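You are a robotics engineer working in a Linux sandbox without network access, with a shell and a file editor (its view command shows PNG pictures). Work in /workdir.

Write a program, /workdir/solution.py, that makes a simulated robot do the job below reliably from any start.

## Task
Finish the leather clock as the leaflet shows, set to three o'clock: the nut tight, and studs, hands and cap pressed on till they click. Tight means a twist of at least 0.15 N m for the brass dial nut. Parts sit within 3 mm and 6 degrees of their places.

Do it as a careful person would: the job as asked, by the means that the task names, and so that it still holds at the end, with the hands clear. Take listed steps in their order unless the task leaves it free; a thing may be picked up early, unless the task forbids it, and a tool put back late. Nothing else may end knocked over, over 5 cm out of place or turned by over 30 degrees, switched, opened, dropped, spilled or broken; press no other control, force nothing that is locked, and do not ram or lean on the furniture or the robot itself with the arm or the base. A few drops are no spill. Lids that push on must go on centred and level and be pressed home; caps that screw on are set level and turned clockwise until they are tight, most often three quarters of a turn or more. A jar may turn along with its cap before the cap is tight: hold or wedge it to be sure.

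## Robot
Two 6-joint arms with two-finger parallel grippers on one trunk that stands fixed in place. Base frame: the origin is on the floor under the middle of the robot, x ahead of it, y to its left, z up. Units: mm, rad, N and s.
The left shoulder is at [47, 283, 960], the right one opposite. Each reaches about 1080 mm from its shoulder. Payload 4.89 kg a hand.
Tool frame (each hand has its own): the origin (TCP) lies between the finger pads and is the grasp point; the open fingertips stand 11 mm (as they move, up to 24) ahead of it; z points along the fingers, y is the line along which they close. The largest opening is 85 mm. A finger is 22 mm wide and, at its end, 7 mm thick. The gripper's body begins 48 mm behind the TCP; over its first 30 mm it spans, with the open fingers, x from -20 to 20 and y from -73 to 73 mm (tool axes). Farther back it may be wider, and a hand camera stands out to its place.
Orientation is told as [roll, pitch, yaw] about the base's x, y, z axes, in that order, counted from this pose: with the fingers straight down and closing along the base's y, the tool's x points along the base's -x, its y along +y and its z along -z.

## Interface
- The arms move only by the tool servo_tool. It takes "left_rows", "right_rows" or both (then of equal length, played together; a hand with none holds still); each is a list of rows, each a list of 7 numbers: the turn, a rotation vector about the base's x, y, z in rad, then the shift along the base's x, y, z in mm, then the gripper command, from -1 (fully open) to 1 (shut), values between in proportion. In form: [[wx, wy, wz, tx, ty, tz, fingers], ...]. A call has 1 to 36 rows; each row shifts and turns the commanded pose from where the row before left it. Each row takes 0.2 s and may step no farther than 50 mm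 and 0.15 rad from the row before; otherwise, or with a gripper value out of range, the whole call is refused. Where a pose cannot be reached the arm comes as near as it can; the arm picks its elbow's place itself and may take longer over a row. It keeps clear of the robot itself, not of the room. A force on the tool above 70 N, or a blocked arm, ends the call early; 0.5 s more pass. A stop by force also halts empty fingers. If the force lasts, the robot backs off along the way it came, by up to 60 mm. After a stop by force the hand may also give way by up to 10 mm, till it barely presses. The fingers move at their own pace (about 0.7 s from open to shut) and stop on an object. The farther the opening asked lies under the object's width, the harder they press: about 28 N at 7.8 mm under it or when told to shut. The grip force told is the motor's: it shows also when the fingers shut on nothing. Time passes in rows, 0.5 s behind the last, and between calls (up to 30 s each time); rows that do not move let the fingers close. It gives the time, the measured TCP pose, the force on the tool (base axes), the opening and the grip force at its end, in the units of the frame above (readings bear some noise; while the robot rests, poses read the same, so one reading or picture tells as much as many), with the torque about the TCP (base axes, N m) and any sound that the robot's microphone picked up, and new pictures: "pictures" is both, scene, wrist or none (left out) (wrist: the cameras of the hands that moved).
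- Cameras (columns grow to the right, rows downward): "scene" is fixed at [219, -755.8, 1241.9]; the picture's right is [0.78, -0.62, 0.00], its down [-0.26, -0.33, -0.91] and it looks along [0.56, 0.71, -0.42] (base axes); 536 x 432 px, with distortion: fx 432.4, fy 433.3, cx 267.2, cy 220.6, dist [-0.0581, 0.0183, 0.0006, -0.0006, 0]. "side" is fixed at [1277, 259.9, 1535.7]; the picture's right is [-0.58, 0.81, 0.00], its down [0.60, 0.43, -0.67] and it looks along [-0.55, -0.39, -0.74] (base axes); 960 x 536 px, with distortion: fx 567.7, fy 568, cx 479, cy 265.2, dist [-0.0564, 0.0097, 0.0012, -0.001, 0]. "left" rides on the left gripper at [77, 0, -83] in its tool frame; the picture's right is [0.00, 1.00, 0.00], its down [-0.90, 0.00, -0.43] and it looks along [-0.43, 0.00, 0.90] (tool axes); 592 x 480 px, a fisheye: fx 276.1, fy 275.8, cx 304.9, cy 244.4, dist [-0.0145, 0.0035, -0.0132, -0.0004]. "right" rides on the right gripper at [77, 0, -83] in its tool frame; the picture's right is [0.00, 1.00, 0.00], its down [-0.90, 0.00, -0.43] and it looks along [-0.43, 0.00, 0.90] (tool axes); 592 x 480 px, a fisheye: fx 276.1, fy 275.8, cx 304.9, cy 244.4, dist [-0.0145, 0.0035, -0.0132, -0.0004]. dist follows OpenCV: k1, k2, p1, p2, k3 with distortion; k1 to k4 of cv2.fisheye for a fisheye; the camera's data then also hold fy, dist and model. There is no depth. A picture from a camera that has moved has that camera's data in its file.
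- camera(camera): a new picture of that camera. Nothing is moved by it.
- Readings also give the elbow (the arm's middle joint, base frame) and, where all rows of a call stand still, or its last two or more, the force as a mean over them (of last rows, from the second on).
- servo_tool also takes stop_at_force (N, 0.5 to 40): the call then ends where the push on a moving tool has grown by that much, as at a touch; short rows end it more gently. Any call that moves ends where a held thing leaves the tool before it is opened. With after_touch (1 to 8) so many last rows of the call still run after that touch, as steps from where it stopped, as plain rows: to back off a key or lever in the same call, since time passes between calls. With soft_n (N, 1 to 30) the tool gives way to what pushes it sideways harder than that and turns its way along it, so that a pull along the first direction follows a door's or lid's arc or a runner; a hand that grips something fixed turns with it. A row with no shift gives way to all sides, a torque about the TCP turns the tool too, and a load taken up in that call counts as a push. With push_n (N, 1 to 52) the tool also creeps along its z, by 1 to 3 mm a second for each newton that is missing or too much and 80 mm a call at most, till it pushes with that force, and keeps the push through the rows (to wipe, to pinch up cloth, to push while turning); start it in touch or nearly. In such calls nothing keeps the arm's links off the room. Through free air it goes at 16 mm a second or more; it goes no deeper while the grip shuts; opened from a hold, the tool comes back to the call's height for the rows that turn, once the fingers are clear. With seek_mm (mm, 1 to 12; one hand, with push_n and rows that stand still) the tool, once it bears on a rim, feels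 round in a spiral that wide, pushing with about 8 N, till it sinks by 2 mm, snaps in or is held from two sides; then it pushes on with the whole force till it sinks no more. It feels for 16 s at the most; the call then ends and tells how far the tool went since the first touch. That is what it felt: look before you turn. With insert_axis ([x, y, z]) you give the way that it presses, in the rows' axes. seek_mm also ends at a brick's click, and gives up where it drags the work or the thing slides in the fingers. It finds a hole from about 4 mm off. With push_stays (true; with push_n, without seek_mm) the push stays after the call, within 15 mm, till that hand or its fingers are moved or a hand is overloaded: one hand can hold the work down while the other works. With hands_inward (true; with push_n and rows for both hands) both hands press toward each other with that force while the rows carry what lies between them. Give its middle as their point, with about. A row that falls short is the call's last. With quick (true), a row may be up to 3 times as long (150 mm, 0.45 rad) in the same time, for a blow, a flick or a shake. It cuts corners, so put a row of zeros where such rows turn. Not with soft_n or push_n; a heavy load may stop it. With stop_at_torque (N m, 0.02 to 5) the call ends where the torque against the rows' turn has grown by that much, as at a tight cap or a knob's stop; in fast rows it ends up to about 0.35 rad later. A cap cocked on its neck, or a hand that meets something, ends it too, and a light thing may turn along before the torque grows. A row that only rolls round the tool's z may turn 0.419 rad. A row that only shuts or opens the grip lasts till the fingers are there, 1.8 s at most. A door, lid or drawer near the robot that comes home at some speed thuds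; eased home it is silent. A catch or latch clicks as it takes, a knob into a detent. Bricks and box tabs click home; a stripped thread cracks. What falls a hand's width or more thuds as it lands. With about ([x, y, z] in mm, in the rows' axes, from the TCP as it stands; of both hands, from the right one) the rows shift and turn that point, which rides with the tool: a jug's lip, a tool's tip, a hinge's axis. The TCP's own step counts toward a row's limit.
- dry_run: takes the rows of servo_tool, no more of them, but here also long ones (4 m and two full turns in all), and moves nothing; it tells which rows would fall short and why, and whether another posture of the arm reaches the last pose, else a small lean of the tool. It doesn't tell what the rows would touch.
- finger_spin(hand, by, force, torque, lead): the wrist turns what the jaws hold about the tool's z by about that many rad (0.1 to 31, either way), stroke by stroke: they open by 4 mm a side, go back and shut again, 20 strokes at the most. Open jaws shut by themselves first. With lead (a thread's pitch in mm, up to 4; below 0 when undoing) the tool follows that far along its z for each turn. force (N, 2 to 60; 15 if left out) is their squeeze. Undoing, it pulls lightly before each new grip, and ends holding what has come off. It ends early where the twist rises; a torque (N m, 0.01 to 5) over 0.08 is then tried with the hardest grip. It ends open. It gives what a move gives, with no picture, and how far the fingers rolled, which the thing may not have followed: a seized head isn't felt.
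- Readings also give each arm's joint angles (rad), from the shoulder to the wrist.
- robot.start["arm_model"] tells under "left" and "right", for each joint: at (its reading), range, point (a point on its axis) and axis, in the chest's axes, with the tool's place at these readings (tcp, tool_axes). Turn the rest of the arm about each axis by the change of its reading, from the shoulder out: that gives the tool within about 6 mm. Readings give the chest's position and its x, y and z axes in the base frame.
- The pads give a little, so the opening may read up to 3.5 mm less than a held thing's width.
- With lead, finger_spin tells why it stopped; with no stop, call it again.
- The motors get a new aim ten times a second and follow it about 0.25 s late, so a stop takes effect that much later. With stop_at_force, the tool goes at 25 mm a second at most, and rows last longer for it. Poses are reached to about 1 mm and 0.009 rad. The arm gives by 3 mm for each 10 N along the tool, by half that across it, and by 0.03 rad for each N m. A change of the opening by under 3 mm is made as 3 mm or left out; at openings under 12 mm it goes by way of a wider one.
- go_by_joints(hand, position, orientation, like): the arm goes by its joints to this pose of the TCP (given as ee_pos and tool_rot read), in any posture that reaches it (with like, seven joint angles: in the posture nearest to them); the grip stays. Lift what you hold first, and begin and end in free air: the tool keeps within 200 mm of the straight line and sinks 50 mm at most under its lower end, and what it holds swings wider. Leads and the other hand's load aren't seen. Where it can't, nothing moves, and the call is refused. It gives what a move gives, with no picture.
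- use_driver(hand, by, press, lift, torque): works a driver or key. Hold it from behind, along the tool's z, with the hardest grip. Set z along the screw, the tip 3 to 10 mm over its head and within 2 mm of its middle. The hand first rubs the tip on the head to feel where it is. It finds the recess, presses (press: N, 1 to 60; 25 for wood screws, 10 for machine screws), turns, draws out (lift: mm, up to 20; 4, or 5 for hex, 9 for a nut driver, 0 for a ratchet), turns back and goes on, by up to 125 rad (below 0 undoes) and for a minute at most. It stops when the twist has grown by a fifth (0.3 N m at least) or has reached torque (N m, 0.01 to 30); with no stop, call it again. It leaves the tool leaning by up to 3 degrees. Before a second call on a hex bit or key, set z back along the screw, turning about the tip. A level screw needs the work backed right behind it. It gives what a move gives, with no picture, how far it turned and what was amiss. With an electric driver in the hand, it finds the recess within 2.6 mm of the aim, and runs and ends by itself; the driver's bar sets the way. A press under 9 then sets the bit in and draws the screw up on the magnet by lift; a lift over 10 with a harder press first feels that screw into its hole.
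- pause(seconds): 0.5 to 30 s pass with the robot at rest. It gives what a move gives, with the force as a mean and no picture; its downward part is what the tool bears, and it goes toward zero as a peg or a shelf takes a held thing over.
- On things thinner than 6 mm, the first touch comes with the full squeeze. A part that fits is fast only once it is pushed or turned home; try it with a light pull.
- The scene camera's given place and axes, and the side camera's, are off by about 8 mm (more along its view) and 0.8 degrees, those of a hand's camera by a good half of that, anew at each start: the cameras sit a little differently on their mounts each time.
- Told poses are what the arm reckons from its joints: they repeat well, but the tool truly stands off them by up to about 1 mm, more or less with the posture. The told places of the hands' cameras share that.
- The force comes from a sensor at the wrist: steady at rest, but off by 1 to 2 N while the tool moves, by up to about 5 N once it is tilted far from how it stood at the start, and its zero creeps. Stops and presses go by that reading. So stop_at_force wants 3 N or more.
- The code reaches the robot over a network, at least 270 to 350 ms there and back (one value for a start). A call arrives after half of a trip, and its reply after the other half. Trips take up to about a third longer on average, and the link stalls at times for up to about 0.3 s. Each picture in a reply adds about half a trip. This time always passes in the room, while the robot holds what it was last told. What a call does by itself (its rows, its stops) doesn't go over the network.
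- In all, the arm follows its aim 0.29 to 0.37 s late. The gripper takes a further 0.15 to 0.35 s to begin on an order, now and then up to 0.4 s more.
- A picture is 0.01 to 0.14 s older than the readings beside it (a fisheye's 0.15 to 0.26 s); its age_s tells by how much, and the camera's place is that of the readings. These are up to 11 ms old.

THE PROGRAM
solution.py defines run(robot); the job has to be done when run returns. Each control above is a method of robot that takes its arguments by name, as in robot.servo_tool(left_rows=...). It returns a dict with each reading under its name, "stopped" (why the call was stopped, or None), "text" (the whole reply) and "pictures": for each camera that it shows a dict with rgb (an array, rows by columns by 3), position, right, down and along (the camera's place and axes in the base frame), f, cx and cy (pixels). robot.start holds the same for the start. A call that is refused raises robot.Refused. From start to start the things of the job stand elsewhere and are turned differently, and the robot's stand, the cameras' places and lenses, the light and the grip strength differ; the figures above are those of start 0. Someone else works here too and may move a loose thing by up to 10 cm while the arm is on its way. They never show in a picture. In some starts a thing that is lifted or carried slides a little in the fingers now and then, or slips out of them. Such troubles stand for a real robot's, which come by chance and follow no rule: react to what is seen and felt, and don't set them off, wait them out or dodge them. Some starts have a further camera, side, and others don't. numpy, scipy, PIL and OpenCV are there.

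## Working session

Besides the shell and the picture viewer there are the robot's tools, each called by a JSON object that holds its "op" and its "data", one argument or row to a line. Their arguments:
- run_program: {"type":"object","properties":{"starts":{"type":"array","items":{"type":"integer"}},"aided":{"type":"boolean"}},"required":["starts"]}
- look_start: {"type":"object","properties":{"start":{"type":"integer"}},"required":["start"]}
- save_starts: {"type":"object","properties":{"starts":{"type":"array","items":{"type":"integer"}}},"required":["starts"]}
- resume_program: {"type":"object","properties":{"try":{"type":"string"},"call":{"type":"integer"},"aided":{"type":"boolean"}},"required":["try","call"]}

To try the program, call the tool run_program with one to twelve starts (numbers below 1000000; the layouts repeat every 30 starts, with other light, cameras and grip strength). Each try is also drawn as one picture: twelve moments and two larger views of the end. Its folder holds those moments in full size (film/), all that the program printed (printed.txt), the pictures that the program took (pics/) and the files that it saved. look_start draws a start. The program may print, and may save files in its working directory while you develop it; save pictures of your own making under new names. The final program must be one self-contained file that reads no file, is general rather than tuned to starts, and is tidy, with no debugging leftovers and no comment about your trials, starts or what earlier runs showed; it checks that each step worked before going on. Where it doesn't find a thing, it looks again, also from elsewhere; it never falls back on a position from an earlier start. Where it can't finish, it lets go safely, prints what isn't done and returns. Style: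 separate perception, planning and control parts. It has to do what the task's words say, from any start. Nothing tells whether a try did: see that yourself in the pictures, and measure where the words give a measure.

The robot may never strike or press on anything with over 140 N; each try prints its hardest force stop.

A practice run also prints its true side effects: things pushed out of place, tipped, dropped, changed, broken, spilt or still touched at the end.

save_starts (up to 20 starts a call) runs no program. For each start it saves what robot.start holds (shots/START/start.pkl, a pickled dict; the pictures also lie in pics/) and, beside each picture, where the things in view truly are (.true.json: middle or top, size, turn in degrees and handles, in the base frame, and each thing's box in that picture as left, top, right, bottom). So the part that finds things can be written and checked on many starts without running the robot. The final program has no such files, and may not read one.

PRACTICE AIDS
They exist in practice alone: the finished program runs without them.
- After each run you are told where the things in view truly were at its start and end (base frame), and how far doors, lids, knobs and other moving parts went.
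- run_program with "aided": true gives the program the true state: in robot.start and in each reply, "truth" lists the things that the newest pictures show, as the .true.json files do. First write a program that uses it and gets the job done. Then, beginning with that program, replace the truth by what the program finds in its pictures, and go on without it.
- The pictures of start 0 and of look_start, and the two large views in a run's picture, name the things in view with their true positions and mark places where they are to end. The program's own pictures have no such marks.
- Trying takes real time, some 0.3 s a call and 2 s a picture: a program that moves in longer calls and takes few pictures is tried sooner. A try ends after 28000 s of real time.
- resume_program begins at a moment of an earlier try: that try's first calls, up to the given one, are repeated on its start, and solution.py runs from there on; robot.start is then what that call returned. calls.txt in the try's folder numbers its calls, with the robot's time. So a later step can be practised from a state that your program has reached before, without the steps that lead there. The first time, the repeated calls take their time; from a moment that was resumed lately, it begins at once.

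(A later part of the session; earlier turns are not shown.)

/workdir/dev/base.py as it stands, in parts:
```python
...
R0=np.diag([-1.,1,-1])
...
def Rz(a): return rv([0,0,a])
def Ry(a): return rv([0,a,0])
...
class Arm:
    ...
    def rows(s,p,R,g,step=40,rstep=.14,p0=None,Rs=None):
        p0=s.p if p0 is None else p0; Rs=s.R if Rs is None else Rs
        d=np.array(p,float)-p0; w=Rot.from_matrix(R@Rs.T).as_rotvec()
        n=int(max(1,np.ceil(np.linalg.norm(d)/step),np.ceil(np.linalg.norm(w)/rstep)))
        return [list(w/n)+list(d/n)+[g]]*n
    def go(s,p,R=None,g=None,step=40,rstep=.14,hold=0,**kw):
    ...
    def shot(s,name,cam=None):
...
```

```bash
cd /workdir; ls runs/003_start0 runs/003_start0/*/ | head -90; head -c 6000 runs/003_start0/printed.txt; head -5 runs/003_start0/calls.txt
```

```text
runs/003_start0:
calls.txt
dial_a.pkl
dial_a.png
dial_b.pkl
dial_b.png
film
film.png
hour.pkl
hour.png
leaf_a.pkl
leaf_a.png
leaf_b.pkl
leaf_b.png
leaf_c.pkl
leaf_c.png
minute.pkl
minute.png
nut.pkl
nut.png
pics
printed.txt
pyr0.pkl
pyr0.png
pyr90.pkl
pyr90.png
r1.pkl
r1.png
r2.pkl
r2.png
r3.pkl
r3.png
r4.pkl
r4.png
r5.pkl
r5.png
ros.pkl
ros.png
solution.py
turq.pkl
turq.png

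runs/003_start0/film/:
00_0s.png
01_5s.png
02_17s.png
03_22s.png
04_29s.png
05_41s.png
06_46s.png
07_57s.png
08_62s.png
09_68s.png
10_78s.png
11_80s.png

runs/003_start0/pics/:
000_left.json
000_left.png
000_right.json
000_right.png
000_scene.json
000_scene.png
000_side.json
000_side.png
002_right.json
002_right.png
004_right.json
004_right.png
007_right.json
007_right.png
009_right.json
009_right.png
012_right.json
012_right.png
017_right.json
017_right.png
021_right.json
021_right.png
027_right.json
027_right.png
031_right.json
031_right.png
036_right.json
036_right.png
041_right.json
041_right.png
046_right.json
046_right.png
053_left.json
dict_keys(['stopped', 'text', 'time_s', 'left_ee_pos', 'left_tool_rot', 'left_force', 'left_moment', 'left_width', 'left_grip_force', 'left_joint angles', 'left_elbow', 'right_ee_pos', 'right_tool_rot', 'right_force', 'right_moment', 'right_width', 'right_grip_force', 'right_joint angles', 'right_elbow', 'chest position', 'chest axes', 'truth', 'pictures', 'arm_model'])
[{'name': 'leather clock dial', 'centre': [801.0, -98.0, 778.0], 'size': [230.0, 252.0, 69.0], 'yaw': -90.0, 'tilt': 0, 'foot_top_z': [744.0, 813.0]}, {'name': 'leather rosette', 'centre': [692.0, 244.0, 748.0], 'size': [54.0, 54.0, 8.0], 'yaw': 179.0, 'tilt': 0, 'foot_top_z': [744.0, 752.0]}, {'name': 'turquoise stud', 'centre': [653.0, 173.0, 755.0], 'size': [22.0, 22.0, 22.0], 'yaw': 97.0, 'tilt': 0, 'foot_top_z': [744.0, 765.0]}, {'name': 'round silver stud', 'centre': [791.0, 99.0, 752.0], 'size': [16.0, 16.0, 20.0], 'yaw': 110.0, 'tilt': 90, 'foot_top_z': [743.0, 761.0]}, {'name': 'round silver stud', 'centre': [639.0, -250.0, 752.0], 'size': [16.0, 16.0, 20.0], 'yaw': 169.0, 'tilt': 90, 'foot_top_z': [743.0, 761.0]}, {'name': 'black pyramid stud', 'centre': [828.0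, -242.0, 753.0], 'size': [18.0, 18.0, 21.0], 'yaw': -85.0, 'tilt': 90, 'foot_top_z': [744.0, 762.0]}, {'name': 'round silver stud', 'centre': [812.0, 46.0, 752.0], 'size': [16.0, 16.0, 20.0], 'yaw': -149.0, 'tilt': 90, 'foot_top_z': [743.0, 761.0]}, {'name': 'round silver stud', 'centre': [950.0, -449.0, 752.0], 'size': [16.0, 16.0, 20.0], 'yaw': 46.0, 'tilt': 90, 'foot_top_z': [743.0, 761.0]}, {'name': 'black pyramid stud', 'centre': [653.0, 97.0, 754.0], 'size': [18.0, 18.0, 21.0], 'yaw': -60.0, 'tilt': 0, 'foot_top_z': [744.0, 765.0]}, {'name': 'round silver stud', 'centre': [810.0, -450.0, 752.0], 'size': [16.0, 16.0, 20.0], 'yaw': 92.0, 'tilt': 90, 'foot_top_z': [743.0, 761.0]}, {'name': 'round silver stud', 'centre': [984.0, 82.0, 743.0], 'size': [16.0, 16.0, 20.0], 'yaw': -67.0, 'tilt': 90, 'foot_top_z': [735.0, 751.0]}, {'name': 'black pyramid stud', 'centre': [750.0, -459.0, 754.0], 'size': [18.0, 18.0, 21.0], 'yaw': 17.0, 'tilt': 0, 'foot_top_z': [744.0, 765.0]}, {'name': 'round silver stud', 'centre': [872.0, 246.0, 752.0], 'size': [16.0, 16.0, 20.0], 'yaw': 72.0, 'tilt': 90, 'foot_top_z': [743.0, 761.0]}, {'name': 'round silver stud', 'centre': [903.0, -450.0, 752.0], 'size': [16.0, 16.0, 20.0], 'yaw': -159.0, 'tilt': 90, 'foot_top_z': [743.0, 761.0]}, {'name': 'brass dial nut', 'centre': [781.0, 261.0, 748.0], 'size': [27.0, 27.0, 9.0], 'yaw': 125.0, 'tilt': 0, 'foot_top_z': [744.0, 753.0]}, {'name': 'short hour hand', 'centre': [937.0, -258.0, 748.0], 'size': [63.0, 17.0, 8.0], 'yaw': -70.0, 'tilt': 0, 'foot_top_z': [744.0, 752.0]}]
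right go [ 800 -100  900] -> [799.7 -99.6 899.3] rot err 0.0028 F [0.0, 0.3, 0.1] w 85.3 0.1 None t 2.8 real 0.9
shot dial_a real 1.0
taken
dict_keys(['stopped', 'text', 'taken', 'truth', 'pictures'])
right go [ 830 -100  850] -> [829.8 -99.7 850.8] rot err 0.0000 F [0.2, -0.2, 0.2] w 85.3 0.0 None t 4.7 real 0.5
shot dial_b real 0.7
right go [930 -80 900] -> [930.5 -80.4 899.4] rot err 0.0033 F [-0.1, -0.4, 1.4] w 85.3 0.2 None t 7.2 real 0.8
shot leaf_a real 0.8
time_s: 7.2
left_ee_pos: [669.7, 225.9, 1049.1]
left_tool_rot: [0.0, 0.0, 0.0]
left_force: [0.1, -0.2, -0.1]
left_moment: [0.04, 0.02, 0.0]
left_width: 85.3
left_grip_force: 0.1
left_joint angles: [0.098, 0.335, 0.0, 1.415, 1.751, 1.571, 0.098]
left_elbow: [199.0, 399.0, 1360.9]
right_ee_pos: [930.5, -80.4, 899.4]
right_tool_rot: [-0.002, -0.6, 0.004]
right_force: [-0.1, -0.4, 1.4]
right_moment: [0.07, 0.07, 0.09]
right_width: 85.3
right_grip_force: 0.2
right_joint angles: [0.267, 0.979, 0.0, 0.991, 2.555, 1.721, 0.22]
right_elbow: [398.2, -320.1, 1196.9]
right joints allow a turn about the tool's z of: [2.793, -3.142]
chest position: [0.1, 0.0, 959.9]
chest axes: [[1.0, 0.0, -0.0001], [0.0, 1.0, 0.0], [0.0001, 0.0, 1.0]]
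right go [ 950 -140  880] -> [ 949.3 -139.7  880.4] rot err 0.0047 F [0.2, -0.2, 1.3] w 85.3 0.0 None t 9.2 real 0.5
shot leaf_b real 0.7
right go [950 -20 880] -> [949.6 -20.4 879.8] rot err 0.0056 F [0.5, -1.0, 1.7] w 85.3 0.0 None t 11.3 real 0.6
shot leaf_c real 1.0
right go [ 850 -242  900] -> [ 851.  -242.4  900.7] rot err 0.0088 F [0.2, 0.3, 0.1] w 85.3 0.1 None t 14.4 real 0.8
right go [ 828 -242  840] -> [ 828.  -242.2  839.9] rot err 0.0054 F [0.6, 0.5, 0.4] w 85.3 0.0 None t 15.8 real 0.4
right go [ 853 -242  800] -> [ 852.7 -241.6  800.2] rot err 0.0073 F [0.7, 0.2, 0.5] w 85.3 0.1 None t 17.2 real 0.5
shot pyr90 real 1.0
right go [ 828 -242  840] -> [ 827.9 -242.1  839. ] rot err 0.0114 F [0.3, -0.4, -0.5] w 85.3 0.0 None t 19.1 real 0.5
right go [ 937 -258  840] -> [ 937.2 -258.   840.5] rot err 0.0020 F [-0.2, 0.2, 0.0] w 85.3 0.1 None t 20.7 real 0.5
right go [ 962 -258  800] -> [ 961.7 -258.3  800.3] rot err 0.0020 F [-0.1, 0.0, 0.0] w 85.3 0.0 None t 22.1 real 0.5
shot hour real 0.8
right go [ 937 -258  840] -> [ 936.9 -257.6  839.6] rot err 0.0092 F [0.3, -0.1, -0.1] w 85.3 0.1 None t 24.0 real 0.6
right go [ 903 -450  840] -> [ 903.7 -449.   840.1] rot err 0.0094 F [0.3, 0.0, 0.0] w 85.3 0.0 None t 27.0 real 0.9
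right go [ 928 -450  800] -> [ 927.9 -451.3  799.9] rot err 0.0020 F [0.3, 0.6, 0.3] w 85.3 0.1 None t 29.4 real 0.7
shot r1 real 1.0
right go [ 903 -450  840] -> [ 902.4 -450.1  840.1] rot err 0.0020 F [0.2, -0.2, -0.1] w 85.3 0.0 None t 31.3 real 0.6
right go [ 810 -450  840] -> [ 810.4 -450.   840.3] rot err 0.0050 F [0.6, 0.3, 0.0] w 85.3 0.1 None t 32.9 real 0.5
right go [ 835 -450  800] -> [ 835.2 -450.2  799.8] rot err 0.0036 F [0.2, -0.4, 0.2] w 85.3 0.0 None t 34.3 real 0.5
shot r2 real 0.8
right go [ 810 -450  840] -> [ 809.1 -449.8  839.9] rot err 0.0020 F [0.5, -0.1, -0.4] w 85.3 0.1 None t 36.3 real 0.6
right go [ 750 -459  840] -> [ 750.4 -458.9  840.6] rot err 0.0020 F [0.1, 0.3, -0.1] w 85.3 0.1 None t 37.7 real 0.4
right go [ 775 -459  800] -> [ 774.9 -459.6  799.8] rot err 0.0036 F [0.5, 0.1 2.8 s servo_tool
2 3.1 s camera
3 4.7 s servo_tool
4 5.0 s camera
5 7.2 s servo_tool
```

```bash
cd /workdir; python3 - <<'E'
import cv2, numpy as np
d='runs/003_start0/'
cv2.imwrite('v/a.png',cv2.resize(cv2.imread(d+'leaf_a.png'),None,fx=2.5,fy=2.5,interpolation=cv2.INTER_CUBIC))
cv2.imwrite('v/b.png',np.hstack([cv2.resize(cv2.imread(d+n+'.png'),None,fx=1.6,fy=1.6,interpolation=cv2.INTER_CUBIC) for n in ('dial_a','dial_b')]))
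ims=[cv2.imread(d+n+'.png') for n in 'pyr90 hour r1 r2 pyr0 minute r3 turq ros nut r4 r5'.split()]
cv2.imwrite('v/c.png',np.vstack([np.hstack([i[80:400,60:540] for i in ims[k*4:k*4+4]]) for k in range(3)]))
E
```

```text
(no output)
```

View /workdir/v/a.png

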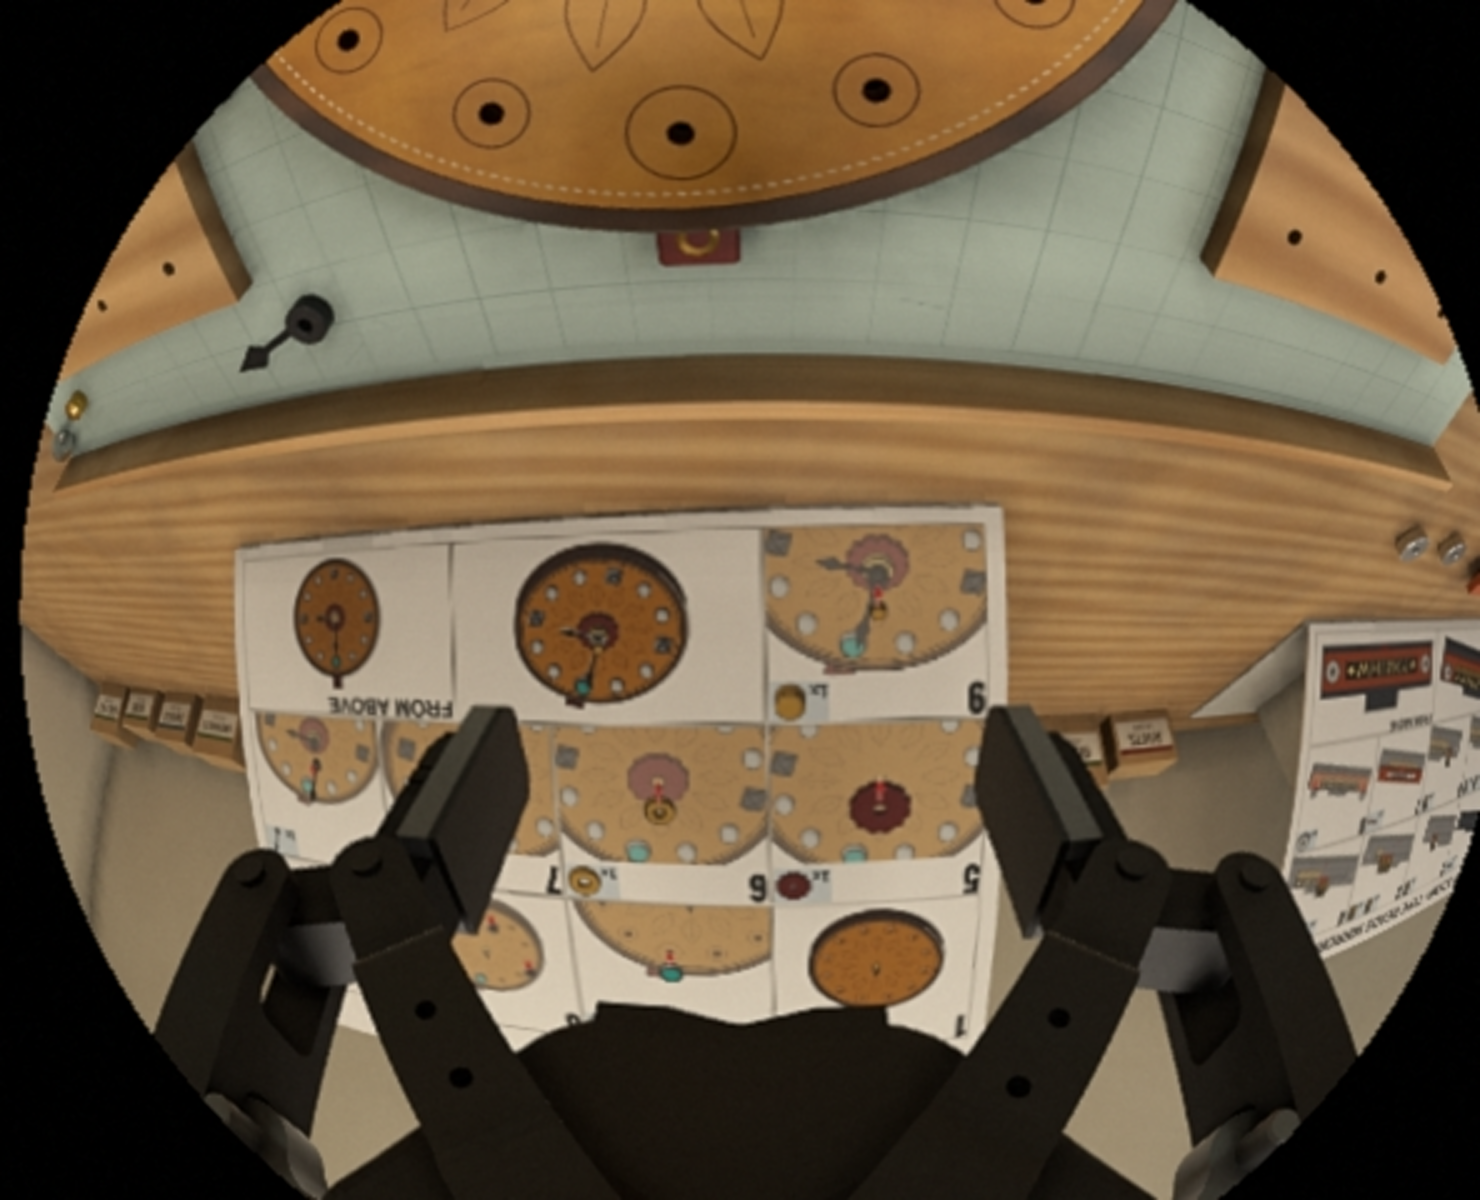

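View /workdir/v/b.png

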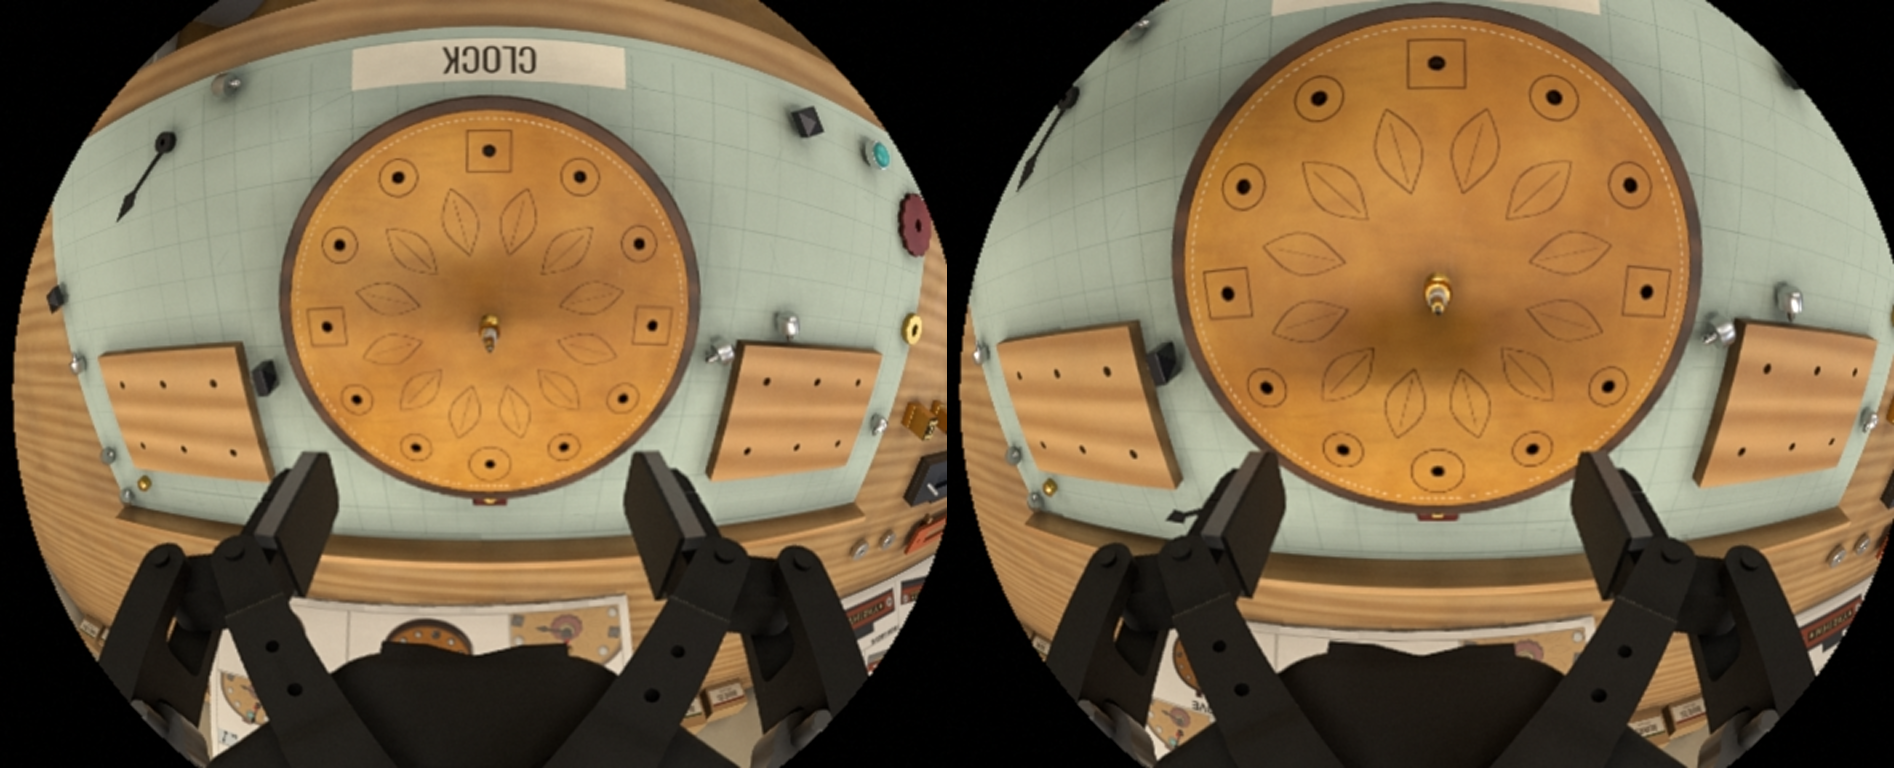

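View /workdir/v/c.png

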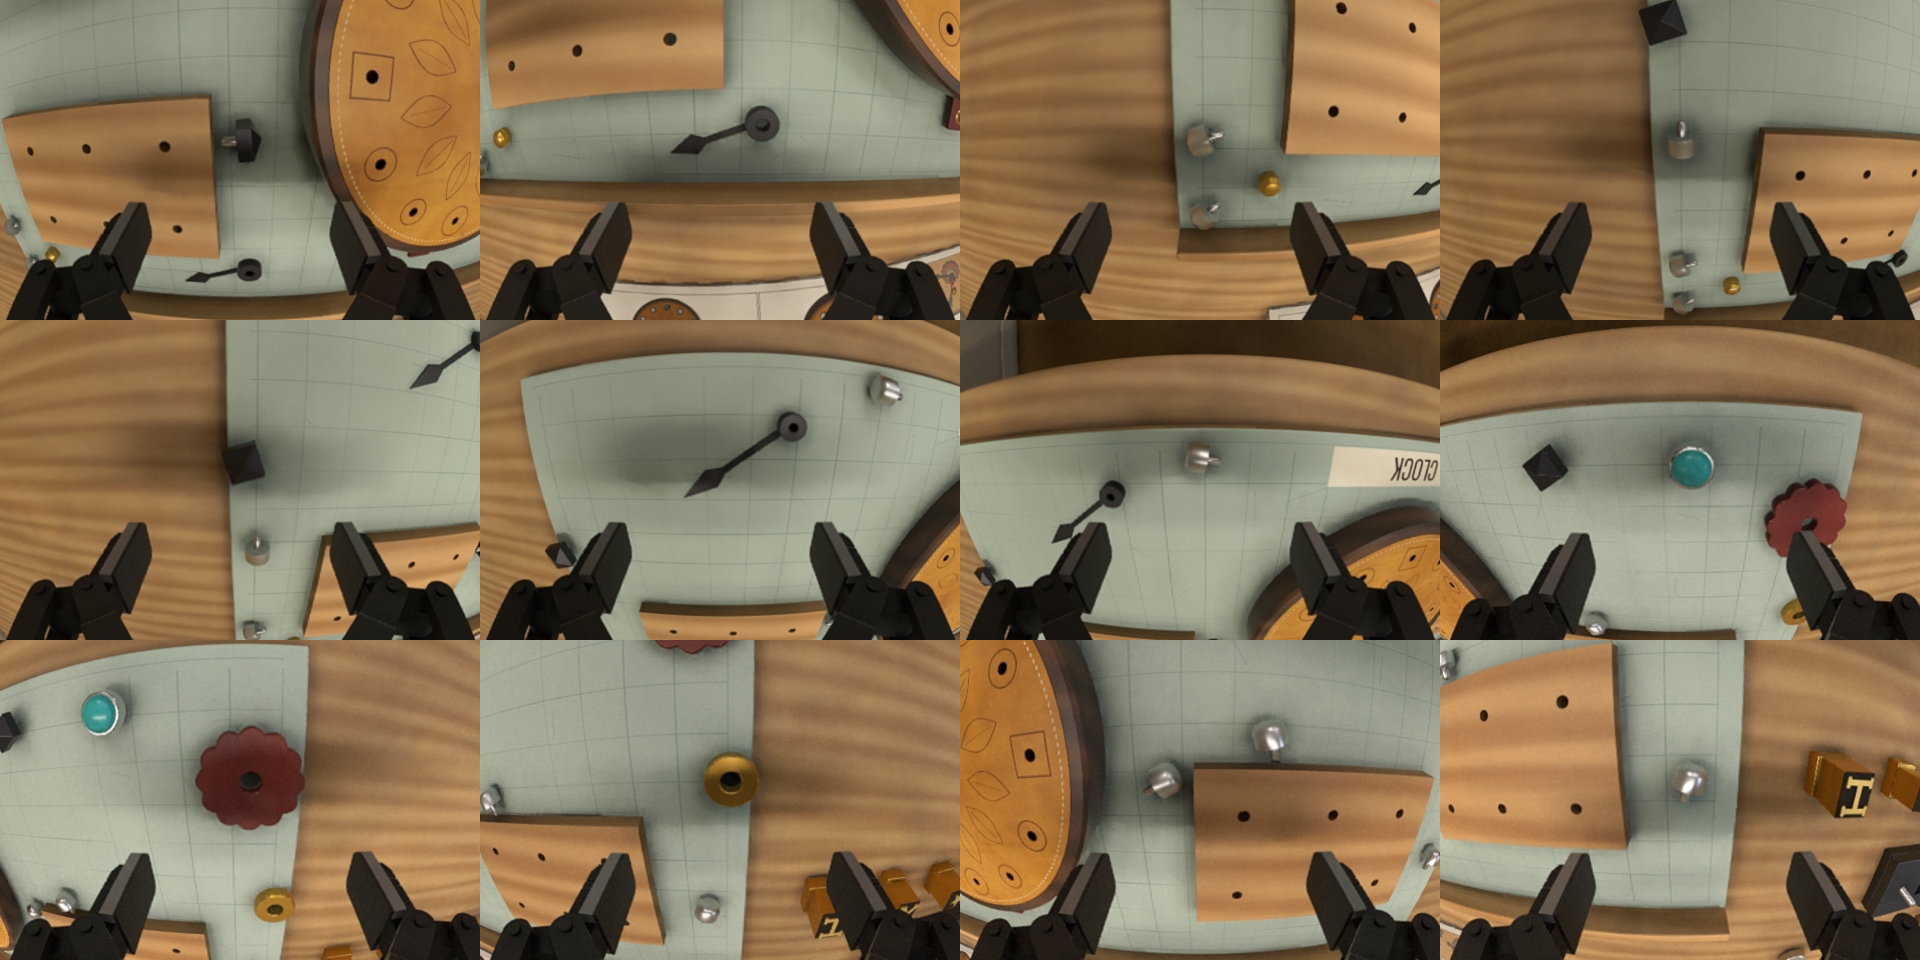

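```bash
cd /workdir; python3 - <<'E'
import pickle
for n in 'minute r1 r3'.split():
    r=pickle.load(open(f'runs/003_start0/{n}.pkl','rb'))
    print(n,[(t['name'],t['centre'],t['size'],t['yaw']) for t in r['truth']])
    print({k:v for k,v in r['pictures']['right'].items() if k!='rgb'})
E
cat > dev/e2.py <<'E'
def run(robot):
    R=Arm(robot,'right'); L=Arm(robot,'left')
    c=np.array([790,-98,774.])
    log=[]
    for A in (R,L):
        k=0
        for yaw,tilt,dist in [(0,0,130),(0,-.4,110),(0,.3,120),(.8,0,100),(1.6,0,130),(1.6,.3,110),(2.4,0,100),(1.2,-.3,150),(-.8,0,100),(-1.6,0,130),(-1.6,.3,110),(-2.4,0,100),(-1.2,-.3,150),(0,0,80),(0,0,200)]:
            Rm=Rz(yaw)@Ry(tilt)@R0
            p=c-Rm@np.array([-10,0,dist])
            if abs(yaw)>1.1 and abs(Rot.from_matrix(Rm@A.R.T).magnitude())>2.5: A.go(c+[0,0,150],R0)
            A.go(p,Rm)
            A.shot(f'cal_{A.side}_{k}')
            pickle.dump(A.r,open(f'cal_{A.side}_{k}_r.pkl','wb')); k+=1
        # fine motion test
        A.go([750,-100,850],R0)
        g=A.g
        def raw(rows):
            A.r=robot.servo_tool(**{A.side+'_rows':rows}); print('raw',rows[0],len(rows),A.p,A.r[A.side+'_tool_rot'],A.r['time_s'])
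        for i in range(3): raw([[0,0,0,0,0,0,g]])
        for i in range(6): raw([[0,0,0,.3,0,0,g]])
        for i in range(6): raw([[0,0,0,-.3,0,0,g]])
        for i in range(4): raw([[0,0,0,0,0.3,0,g]])
        for i in range(4): raw([[0,0,0,0,0,-2,g]])
        for i in range(2): raw([[0,0,0,0,0,10,g]]); raw([[0,0,0,0,0,-10,g]])
        A.go([550,-350 if A is R else 350,1000],R0)
E
cat dev/base.py dev/e2.py > solution.py
```

```text
minute [('leather clock dial', [801.0, -98.0, 778.0], [230.0, 252.0, 69.0], -90.0), ('leather rosette', [692.0, 244.0, 748.0], [54.0, 54.0, 8.0], 179.0), ('turquoise stud', [653.0, 173.0, 755.0], [22.0, 22.0, 22.0], 97.0), ('round silver stud', [791.0, 99.0, 752.0], [16.0, 16.0, 20.0], 110.0), ('round silver stud', [639.0, -250.0, 752.0], [16.0, 16.0, 20.0], 169.0), ('black pyramid stud', [828.0, -242.0, 753.0], [18.0, 18.0, 21.0], -85.0), ('round silver stud', [812.0, 46.0, 752.0], [16.0, 16.0, 20.0], -149.0), ('round silver stud', [950.0, -449.0, 752.0], [16.0, 16.0, 20.0], 46.0), ('black pyramid stud', [653.0, 97.0, 754.0], [18.0, 18.0, 21.0], -60.0), ('round silver stud', [810.0, -450.0, 752.0], [16.0, 16.0, 20.0], 92.0), ('round silver stud', [984.0, 82.0, 743.0], [16.0, 16.0, 20.0], -67.0), ('black pyramid stud', [750.0, -459.0, 754.0], [18.0, 18.0, 21.0], 17.0), ('round silver stud', [872.0, 246.0, 752.0], [16.0, 16.0, 20.0], 72.0), ('round silver stud', [903.0, -450.0, 752.0], [16.0, 16.0, 20.0], -159.0), ('brass dial nut', [781.0, 261.0, 748.0], [27.0, 27.0, 9.0], 125.0), ('short hour hand', [937.0, -258.0, 748.0], [63.0, 17.0, 8.0], -70.0)]
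{'position': array([ 629.2, -341.3,  882.9]), 'right': array([-1.2e-03,  1.0e+00, -3.0e-04]), 'down': array([0.9035, 0.0012, 0.4286]), 'along': array([ 4.286e-01,  3.000e-04, -9.035e-01]), 'f': 276.1, 'cx': 304.9, 'cy': 244.4, 'fy': 275.8, 'dist': array([-0.0145,  0.0035, -0.0132, -0.0004]), 'model': 'fisheye', 'age_s': 0.25}
r1 [('leather clock dial', [801.0, -98.0, 778.0], [230.0, 252.0, 69.0], -90.0), ('leather rosette', [692.0, 244.0, 748.0], [54.0, 54.0, 8.0], 179.0), ('turquoise stud', [653.0, 173.0, 755.0], [22.0, 22.0, 22.0], 97.0), ('round silver stud', [791.0, 99.0, 752.0], [16.0, 16.0, 20.0], 110.0), ('round silver stud', [639.0, -250.0, 752.0], [16.0, 16.0, 20.0], 169.0), ('black pyramid stud', [828.0, -242.0, 753.0], [18.0, 18.0, 21.0], -85.0), ('round silver stud', [812.0, 46.0, 752.0], [16.0, 16.0, 20.0], -149.0), ('round silver stud', [950.0, -449.0, 752.0], [16.0, 16.0, 20.0], 46.0), ('black pyramid stud', [653.0, 97.0, 754.0], [18.0, 18.0, 21.0], -60.0), ('round silver stud', [810.0, -450.0, 752.0], [16.0, 16.0, 20.0], 92.0), ('round silver stud', [984.0, 82.0, 743.0], [16.0, 16.0, 20.0], -67.0), ('black pyramid stud', [750.0, -459.0, 754.0], [18.0, 18.0, 21.0], 17.0), ('round silver stud', [872.0, 246.0, 752.0], [16.0, 16.0, 20.0], 72.0), ('round silver stud', [903.0, -450.0, 752.0], [16.0, 16.0, 20.0], -159.0), ('brass dial nut', [781.0, 261.0, 748.0], [27.0, 27.0, 9.0], 125.0), ('short hour hand', [937.0, -258.0, 748.0], [63.0, 17.0, 8.0], -70.0)]
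{'position': array([ 851.4, -452.2,  882.9]), 'right': array([ 2.0e-04,  1.0e+00, -1.1e-03]), 'down': array([9.016e-01, 2.000e-04, 4.326e-01]), 'along': array([ 0.4326, -0.001 , -0.9016]), 'f': 276.1, 'cx': 304.9, 'cy': 244.4, 'fy': 275.8, 'dist': array([-0.0145,  0.0035, -0.0132, -0.0004]), 'model': 'fisheye', 'age_s': 0.247}
r3 [('leather clock dial', [801.0, -98.0, 778.0], [230.0, 252.0, 69.0], -90.0), ('leather rosette', [692.0, 244.0, 748.0], [54.0, 54.0, 8.0], 179.0), ('turquoise stud', [653.0, 173.0, 755.0], [22.0, 22.0, 22.0], 97.0), ('round silver stud', [791.0, 99.0, 752.0], [16.0, 16.0, 20.0], 110.0), ('round silver stud', [639.0, -250.0, 752.0], [16.0, 16.0, 20.0], 169.0), ('black pyramid stud', [828.0, -242.0, 753.0], [18.0, 18.0, 21.0], -85.0), ('round silver stud', [812.0, 46.0, 752.0], [16.0, 16.0, 20.0], -149.0), ('round silver stud', [950.0, -449.0, 752.0], [16.0, 16.0, 20.0], 46.0), ('black pyramid stud', [653.0, 97.0, 754.0], [18.0, 18.0, 21.0], -60.0), ('round silver stud', [810.0, -450.0, 752.0], [16.0, 16.0, 20.0], 92.0), ('round silver stud', [984.0, 82.0, 743.0], [16.0, 16.0, 20.0], -67.0), ('black pyramid stud', [750.0, -459.0, 754.0], [18.0, 18.0, 21.0], 17.0), ('round silver stud', [872.0, 246.0, 752.0], [16.0, 16.0, 20.0], 72.0), ('round silver stud', [903.0, -450.0, 752.0], [16.0, 16.0, 20.0], -159.0), ('brass dial nut', [781.0, 261.0, 748.0], [27.0, 27.0, 9.0], 125.0), ('short hour hand', [937.0, -258.0, 748.0], [63.0, 17.0, 8.0], -70.0)]
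{'position': array([ 587.6, -251.3,  882.9]), 'right': array([-0.0034,  1.    ,  0.0019]), 'down': array([0.9014, 0.0023, 0.433 ]), 'along': array([ 0.4329,  0.0032, -0.9014]), 'f': 276.1, 'cx': 304.9, 'cy': 244.4, 'fy': 275.8, 'dist': array([-0.0145,  0.0035, -0.0132, -0.0004]), 'model': 'fisheye', 'age_s': 0.238}
```

{"op": "run_program", "data": {
  "starts": [0],
  "aided": true
}}

```text
start 0: the program ran to its end; ended at 164 s after 118 calls; force stops 0; side effects: none; picture: runs/004_start0/film.png
truly, at the start (base frame, mm): leather clock dial middle [801.0, -98.0, 778.0], turned -90.0 degrees; leather rosette middle [692.0, 244.0, 748.0], turned 179.0 degrees; turquoise stud middle [653.0, 173.0, 755.0], turned 97.0 degrees; round silver stud middle [791.0, 99.0, 752.0], turned 110.0 degrees; round silver stud middle [639.0, -250.0, 752.0], turned 169.0 degrees; black pyramid stud middle [828.0, -242.0, 753.0], turned -85.0 degrees; round silver stud middle [812.0, 46.0, 752.0], turned -149.0 degrees; round silver stud middle [950.0, -449.0, 752.0], turned 46.0 degrees; black pyramid stud middle [653.0, 97.0, 754.0], turned -60.0 degrees; round silver stud middle [810.0, -450.0, 752.0], turned 92.0 degrees; round silver stud middle [984.0, 82.0, 743.0], turned -67.0 degrees; black pyramid stud middle [750.0, -459.0, 754.0], turned 17.0 degrees; round silver stud middle [872.0, 246.0, 752.0], turned 72.0 degrees; round silver stud middle [903.0, -450.0, 752.0], turned -159.0 degrees; brass dial nut middle [781.0, 261.0, 748.0], turned 125.0 degrees; short hour hand middle [937.0, -258.0, 748.0], turned -70.0 degrees
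truly, at the end (base frame, mm): leather clock dial middle [801.0, -98.0, 778.0], turned -90.0 degrees; leather rosette middle [692.0, 244.0, 748.0], turned 179.0 degrees; turquoise stud middle [653.0, 173.0, 755.0], turned 97.0 degrees; round silver stud middle [791.0, 99.0, 752.0], turned 110.0 degrees; round silver stud middle [639.0, -250.0, 752.0], turned 169.0 degrees; black pyramid stud middle [828.0, -242.0, 753.0], turned -85.0 degrees; round silver stud middle [812.0, 46.0, 752.0], turned -149.0 degrees; round silver stud middle [950.0, -449.0, 752.0], turned 46.0 degrees; black pyramid stud middle [653.0, 97.0, 754.0], turned -60.0 degrees; round silver stud middle [810.0, -450.0, 752.0], turned 92.0 degrees; round silver stud middle [984.0, 82.0, 743.0], turned -67.0 degrees; black pyramid stud middle [750.0, -459.0, 754.0], turned 17.0 degrees; round silver stud middle [872.0, 246.0, 752.0], turned 72.0 degrees; round silver stud middle [903.0, -450.0, 752.0], turned -159.0 degrees; brass dial nut middle [781.0, 261.0, 748.0], turned 125.0 degrees; short hour hand middle [937.0, -258.0, 748.0], turned -70.0 degrees
, -0.5] w 85.3 0.0 None t 124.9 real 0.8
shot cal_left_14 real 1.1
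left go [ 750 -100  850] -> [ 750.3 -100.1  850.6] rot err 0.0067 F [0.1, -0.3, -0.1] w 85.3 0.1 None t 127.2 real 0.6
raw [0, 0, 0, 0, 0, 0, -1.0] 1 [ 750.5 -100.   850.2] [0.002, 0.004, 0.005] 128.4
raw [0, 0, 0, 0, 0, 0, -1.0] 1 [ 750.4 -100.   850.2] [0.002, 0.004, 0.005] 129.6
raw [0, 0, 0, 0, 0, 0, -1.0] 1 [ 750.4 -100.   850.2] [0.002, 0.004, 0.005] 130.8
raw [0, 0, 0, 0.3, 0, 0, -1.0] 1 [ 750.4 -100.   850.2] [0.002, 0.004, 0.005] 132.0
raw [0, 0, 0, 0.3, 0, 0, -1.0] 1 [ 750.4 -100.   850.2] [0.002, 0.004, 0.005] 133.2
raw [0, 0, 0, 0.3, 0, 0, -1.0] 1 [751.9 -99.8 850.2] [0.002, 0.004, 0.005] 134.4
raw [0, 0, 0, 0.3, 0, 0, -1.0] 1 [751.9 -99.8 850.3] [0.002, 0.004, 0.005] 135.7
raw [0, 0, 0, 0.3, 0, 0, -1.0] 1 [751.8 -99.8 850.2] [0.002, 0.004, 0.005] 136.9
raw [0, 0, 0, 0.3, 0, 0, -1.0] 1 [751.9 -99.8 850.3] [0.002, 0.004, 0.005] 138.2
raw [0, 0, 0, -0.3, 0, 0, -1.0] 1 [751.8 -99.8 850.2] [0.002, 0.004, 0.005] 139.4
raw [0, 0, 0, -0.3, 0, 0, -1.0] 1 [751.9 -99.8 850.3] [0.002, 0.004, 0.005] 140.6
raw [0, 0, 0, -0.3, 0, 0, -1.0] 1 [751.9 -99.8 850.3] [0.002, 0.004, 0.005] 141.8
raw [0, 0, 0, -0.3, 0, 0, -1.0] 1 [751.8 -99.8 850.2] [0.002, 0.004, 0.005] 143.0
raw [0, 0, 0, -0.3, 0, 0, -1.0] 1 [ 750.6 -100.   850.2] [0.002, 0.004, 0.005] 144.2
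raw [0, 0, 0, -0.3, 0, 0, -1.0] 1 [750.8 -99.9 850. ] [0.002, 0.004, 0.005] 145.5
raw [0, 0, 0, 0, 0.3, 0, -1.0] 1 [750.8 -99.9 850. ] [0.002, 0.004, 0.005] 146.8
raw [0, 0, 0, 0, 0.3, 0, -1.0] 1 [750.8 -99.9 850. ] [0.002, 0.004, 0.005] 148.0
raw [0, 0, 0, 0, 0.3, 0, -1.0] 1 [749.8 -99.3 850.3] [0.002, 0.004, 0.005] 149.2
raw [0, 0, 0, 0, 0.3, 0, -1.0] 1 [750.7 -98.4 850.1] [0.002, 0.004, 0.005] 150.6
raw [0, 0, 0, 0, 0, -2, -1.0] 1 [750.6 -98.5 848.2] [0.002, 0.004, 0.005] 151.8
raw [0, 0, 0, 0, 0, -2, -1.0] 1 [750.8 -98.3 846.1] [0.002, 0.004, 0.005] 153.0
raw [0, 0, 0, 0, 0, -2, -1.0] 1 [750.7 -98.6 844. ] [0.002, 0.004, 0.005] 154.2
raw [0, 0, 0, 0, 0, -2, -1.0] 1 [750.8 -98.4 842. ] [0.002, 0.004, 0.005] 155.4
raw [0, 0, 0, 0, 0, 10, -1.0] 1 [750.5 -98.6 851.8] [0.002, 0.004, 0.005] 156.6
raw [0, 0, 0, 0, 0, -10, -1.0] 1 [750.7 -98.5 842.4] [0.002, 0.004, 0.005] 157.9
raw [0, 0, 0, 0, 0, 10, -1.0] 1 [750.4 -98.3 851.9] [0.002, 0.004, 0.005] 159.1
raw [0, 0, 0, 0, 0, -10, -1.0] 1 [750.6 -98.5 842.7] [0.002, 0.004, 0.005] 160.3
left go [ 550  350 1000] -> [550.1 349.6 999.1] rot err 0.0054 F [0.1, -0.3, 0.4] w 85.3 0.1 None t 164.0 real 1.1
```

```bash
cd /workdir; grep -v ^shot runs/004_start0/printed.txt | head -66 | cut -c1-200
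```

```text
right go [780. -98. 904.] -> [780.2 -97.4 903.9] rot err 0.0028 F [0.0, 0.3, 0.0] w 85.3 0.1 None t 2.8 real 0.9
right go [738.  -98.  871.4] -> [737.7 -98.4 872.1] rot err 0.0058 F [0.5, 0.0, 1.3] w 85.3 0.1 None t 4.9 real 0.6
right go [815.9 -98.  891.6] -> [814.9 -97.6 890.9] rot err 0.0038 F [-0.4, 0.0, -0.6] w 85.3 0.1 None t 7.6 real 0.8
right go [ 783.  -105.2  874. ] -> [ 783.3 -105.9  874.1] rot err 0.0059 F [0.7, 0.4, 0.5] w 85.3 0.1 None t 10.6 real 0.8
right go [ 790.3 -108.   904. ] -> [ 790.7 -107.5  904.8] rot err 0.0037 F [0.4, 0.1, -0.1] w 85.3 0.0 None t 13.3 real 0.8
right go [789.3 -75.1 882. ] -> [789.  -75.1 881.5] rot err 0.0054 F [0.2, -0.5, 0.8] w 85.3 0.1 None t 15.5 real 0.6
right go [ 797.4 -104.8  874. ] -> [ 797.7 -104.   873.9] rot err 0.0054 F [0.2, 0.3, -0.1] w 85.3 0.1 None t 18.4 real 1.1
right go [ 770.5 -148.2  914.3] -> [ 771.  -148.3  913.9] rot err 0.0025 F [0.4, 0.3, -0.6] w 85.3 0.1 None t 21.7 real 0.9
right go [783.  -90.8 874. ] -> [782.  -91.1 873.7] rot err 0.0032 F [0.0, 0.1, 0.0] w 85.3 0.1 None t 26.2 real 1.3
right go [790.3 -88.  904. ] -> [790.9 -88.  903.7] rot err 0.0024 F [0.4, 0.5, -0.1] w 85.3 0.1 None t 28.9 real 0.8
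right go [ 789.3 -120.9  882. ] -> [ 789.4 -121.6  882.9] rot err 0.0028 F [0.6, 0.4, 0.0] w 85.3 0.0 None t 31.1 real 0.6
right go [797.4 -91.2 874. ] -> [797.1 -91.6 872.8] rot err 0.0036 F [0.4, -0.5, 0.2] w 85.3 0.2 None t 34.0 real 0.8
right go [770.5 -47.8 914.3] -> [770.6 -46.8 914.9] rot err 0.0063 F [0.3, -1.0, 0.7] w 85.3 0.0 None t 37.4 real 0.9
right go [780. -98. 854.] -> [779.4 -98.2 853.3] rot err 0.0057 F [0.3, 0.2, 0.2] w 85.3 0.0 None t 40.6 real 0.9
right go [780. -98. 974.] -> [780.1 -98.2 974.1] rot err 0.0028 F [0.3, 0.1, -1.0] w 85.3 0.1 None t 43.0 real 0.6
right go [ 750 -100  850] -> [ 749.8 -100.1  850.6] rot err 0.0028 F [0.4, 0.5, 0.2] w 85.3 0.1 None t 45.4 real 0.6
raw [0, 0, 0, 0, 0, 0, -1.0] 1 [ 750.  -100.   850.1] [-0.002, 0.002, 0.002] 46.5
raw [0, 0, 0, 0, 0, 0, -1.0] 1 [ 750.  -100.1  850.1] [-0.002, 0.002, 0.002] 47.8
raw [0, 0, 0, 0, 0, 0, -1.0] 1 [ 750.  -100.1  850.1] [-0.002, 0.002, 0.002] 49.0
raw [0, 0, 0, 0.3, 0, 0, -1.0] 1 [ 750.  -100.1  850.1] [-0.002, 0.002, 0.002] 50.3
raw [0, 0, 0, 0.3, 0, 0, -1.0] 1 [ 750.  -100.1  850.1] [-0.002, 0.002, 0.002] 51.5
raw [0, 0, 0, 0.3, 0, 0, -1.0] 1 [750.8 -99.9 849.9] [-0.002, 0.002, 0.002] 52.7
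raw [0, 0, 0, 0.3, 0, 0, -1.0] 1 [750.8 -99.9 850. ] [-0.002, 0.002, 0.002] 53.9
raw [0, 0, 0, 0.3, 0, 0, -1.0] 1 [750.7 -99.9 850. ] [-0.002, 0.002, 0.002] 55.1
raw [0, 0, 0, 0.3, 0, 0, -1.0] 1 [752.2 -99.6 849.9] [-0.002, 0.002, 0.002] 56.4
raw [0, 0, 0, -0.3, 0, 0, -1.0] 1 [752.2 -99.6 850. ] [-0.002, 0.002, 0.002] 57.5
raw [0, 0, 0, -0.3, 0, 0, -1.0] 1 [751.3 -99.7 850.1] [-0.002, 0.002, 0.002] 58.7
raw [0, 0, 0, -0.3, 0, 0, -1.0] 1 [751.4 -99.8 850. ] [-0.002, 0.002, 0.002] 60.0
raw [0, 0, 0, -0.3, 0, 0, -1.0] 1 [751.4 -99.8 850. ] [-0.002, 0.002, 0.002] 61.2
raw [0, 0, 0, -0.3, 0, 0, -1.0] 1 [750.5 -99.2 850. ] [-0.002, 0.002, 0.002] 62.4
raw [0, 0, 0, -0.3, 0, 0, -1.0] 1 [749.9 -99.9 850.1] [-0.002, 0.002, 0.002] 63.6
raw [0, 0, 0, 0, 0.3, 0, -1.0] 1 [749.8 -99.9 850. ] [-0.002, 0.002, 0.002] 64.8
raw [0, 0, 0, 0, 0.3, 0, -1.0] 1 [750.2 -99.1 850. ] [-0.002, 0.002, 0.002] 66.0
raw [0, 0, 0, 0, 0.3, 0, -1.0] 1 [750.3 -99.1 850.1] [-0.002, 0.002, 0.002] 67.3
raw [0, 0, 0, 0, 0.3, 0, -1.0] 1 [749.9 -98.7 850.2] [-0.002, 0.002, 0.002] 68.5
raw [0, 0, 0, 0, 0, -2, -1.0] 1 [749.8 -98.5 847.9] [-0.002, 0.002, 0.002] 69.8
raw [0, 0, 0, 0, 0, -2, -1.0] 1 [749.6 -98.4 846. ] [-0.002, 0.002, 0.002] 71.1
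raw [0, 0, 0, 0, 0, -2, -1.0] 1 [749.6 -98.3 843.8] [-0.002, 0.002, 0.002] 72.3
raw [0, 0, 0, 0, 0, -2, -1.0] 1 [749.5 -98.3 841.9] [-0.002, 0.002, 0.002] 73.6
raw [0, 0, 0, 0, 0, 10, -1.0] 1 [749.5 -98.5 852.2] [-0.002, 0.002, 0.002] 74.8
raw [0, 0, 0, 0, 0, -10, -1.0] 1 [749.7 -98.6 841.9] [-0.002, 0.002, 0.002] 76.0
raw [0, 0, 0, 0, 0, 10, -1.0] 1 [749.5 -98.4 851.8] [-0.002, 0.002, 0.002] 77.2
raw [0, 0, 0, 0, 0, -10, -1.0] 1 [749.6 -98.4 842.2] [-0.002, 0.002, 0.002] 78.5
right go [ 550 -350 1000] -> [ 550.3 -350.7  999.3] rot err 0.0050 F [0.5, 0.4, 0.1] w 85.3 0.0 None t 81.6 real 1.0
left go [780. -98. 904.] -> [779.6 -98.  903.7] rot err 0.0022 F [-0.3, 0.3, -0.4] w 85.3 0.0 None t 84.6 real 1.3
left go [738.  -98.  871.4] -> [738.4 -98.  872.3] rot err 0.0066 F [0.6, 0.4, 0.4] w 85.3 0.1 None t 86.7 real 0.6
left go [815.9 -98.  891.6] -> [789.5 -97.6 885. ] rot err 0.2300 F [-0.2, -0.2, 0.0] w 85.3 0.0 None t 89.4 real 0.8
left go [ 783.  -105.2  874. ] -> [ 782.6 -105.3  873.9] rot err 0.0046 F [0.0, 0.0, 0.2] w 85.3 0.0 None t 92.2 real 1.1
left go [ 790.3 -108.   904. ] -> [ 790.6 -107.2  903.7] rot err 0.0046 F [0.0, -0.2, -0.1] w 85.3 0.0 None t 95.0 real 0.8
left go [789.3 -75.1 882. ] -> [789.7 -75.5 881.9] rot err 0.0054 F [-1.2, 0.4, 1.2] w 85.3 0.1 None t 97.1 real 0.6
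left go [ 797.4 -104.8  874. ] -> [ 797.  -105.4  874.5] rot err 0.0058 F [-0.3, 0.1, 0.0] w 85.3 0.0 None t 100.1 real 0.9
left go [ 770.5 -148.2  914.3] -> [ 790.6 -110.4  880.2] rot err 1.0293 F [0.8, -0.7, -0.3] w 85.3 0.0 None t 102.3 real 0.6
left go [783.  -90.8 874. ] -> [784.1 -91.2 874. ] rot err 0.0041 F [0.4, -0.5, 0.0] w 85.3 0.1 None t 108.3 real 2.2
left go [790.3 -88.  904. ] -> [790.3 -87.9 903.9] rot err 0.0022 F [-0.2, -0.3, -0.2] w 85.3 0.1 None t 111.0 real 0.7
left go [ 789.3 -120.9  882. ] -> [788.5 -97.5 896.4] rot err 0.2020 F [0.8, -0.8, -0.4] w 85.3 0.1 None t 113.1 real 0.6
left go [797.4 -91.2 874. ] -> [797.2 -92.  874.3] rot err 0.0035 F [0.1, -0.7, -0.3] w 85.3 0.0 None t 115.7 real 0.8
left go [770.5 -47.8 914.3] -> [770.3 -48.  913.2] rot err 0.0061 F [-1.0, 0.8, 1.3] w 85.3 0.1 None t 119.1 real 1.0
left go [780. -98. 854.] -> [778.9 -97.6 853.5] rot err 0.0060 F [-0.4, -0.1, -0.3] w 85.3 0.0 None t 122.5 real 1.0
left go [780. -98. 974.] -> [780.7 -98.2 974.3] rot err 0.0071 F [-0.3, 0.2, -0.5] w 85.3 0.0 None t 124.9 real 0.8
left go [ 750 -100  850] -> [ 750.3 -100.1  850.6] rot err 0.0067 F [0.1, -0.3, -0.1] w 85.3 0.1 None t 127.2 real 0.6
raw [0, 0, 0, 0, 0, 0, -1.0] 1 [ 750.5 -100.   850.2] [0.002, 0.004, 0.005] 128.4
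raw [0, 0, 0, 0, 0, 0, -1.0] 1 [ 750.4 -100.   850.2] [0.002, 0.004, 0.005] 129.6
raw [0, 0, 0, 0, 0, 0, -1.0] 1 [ 750.4 -100.   850.2] [0.002, 0.004, 0.005] 130.8
raw [0, 0, 0, 0.3, 0, 0, -1.0] 1 [ 750.4 -100.   850.2] [0.002, 0.004, 0.005] 132.0
raw [0, 0, 0, 0.3, 0, 0, -1.0] 1 [ 750.4 -100.   850.2] [0.002, 0.004, 0.005] 133.2
raw [0, 0, 0, 0.3, 0, 0, -1.0] 1 [751.9 -99.8 850.2] [0.002, 0.004, 0.005] 134.4
```

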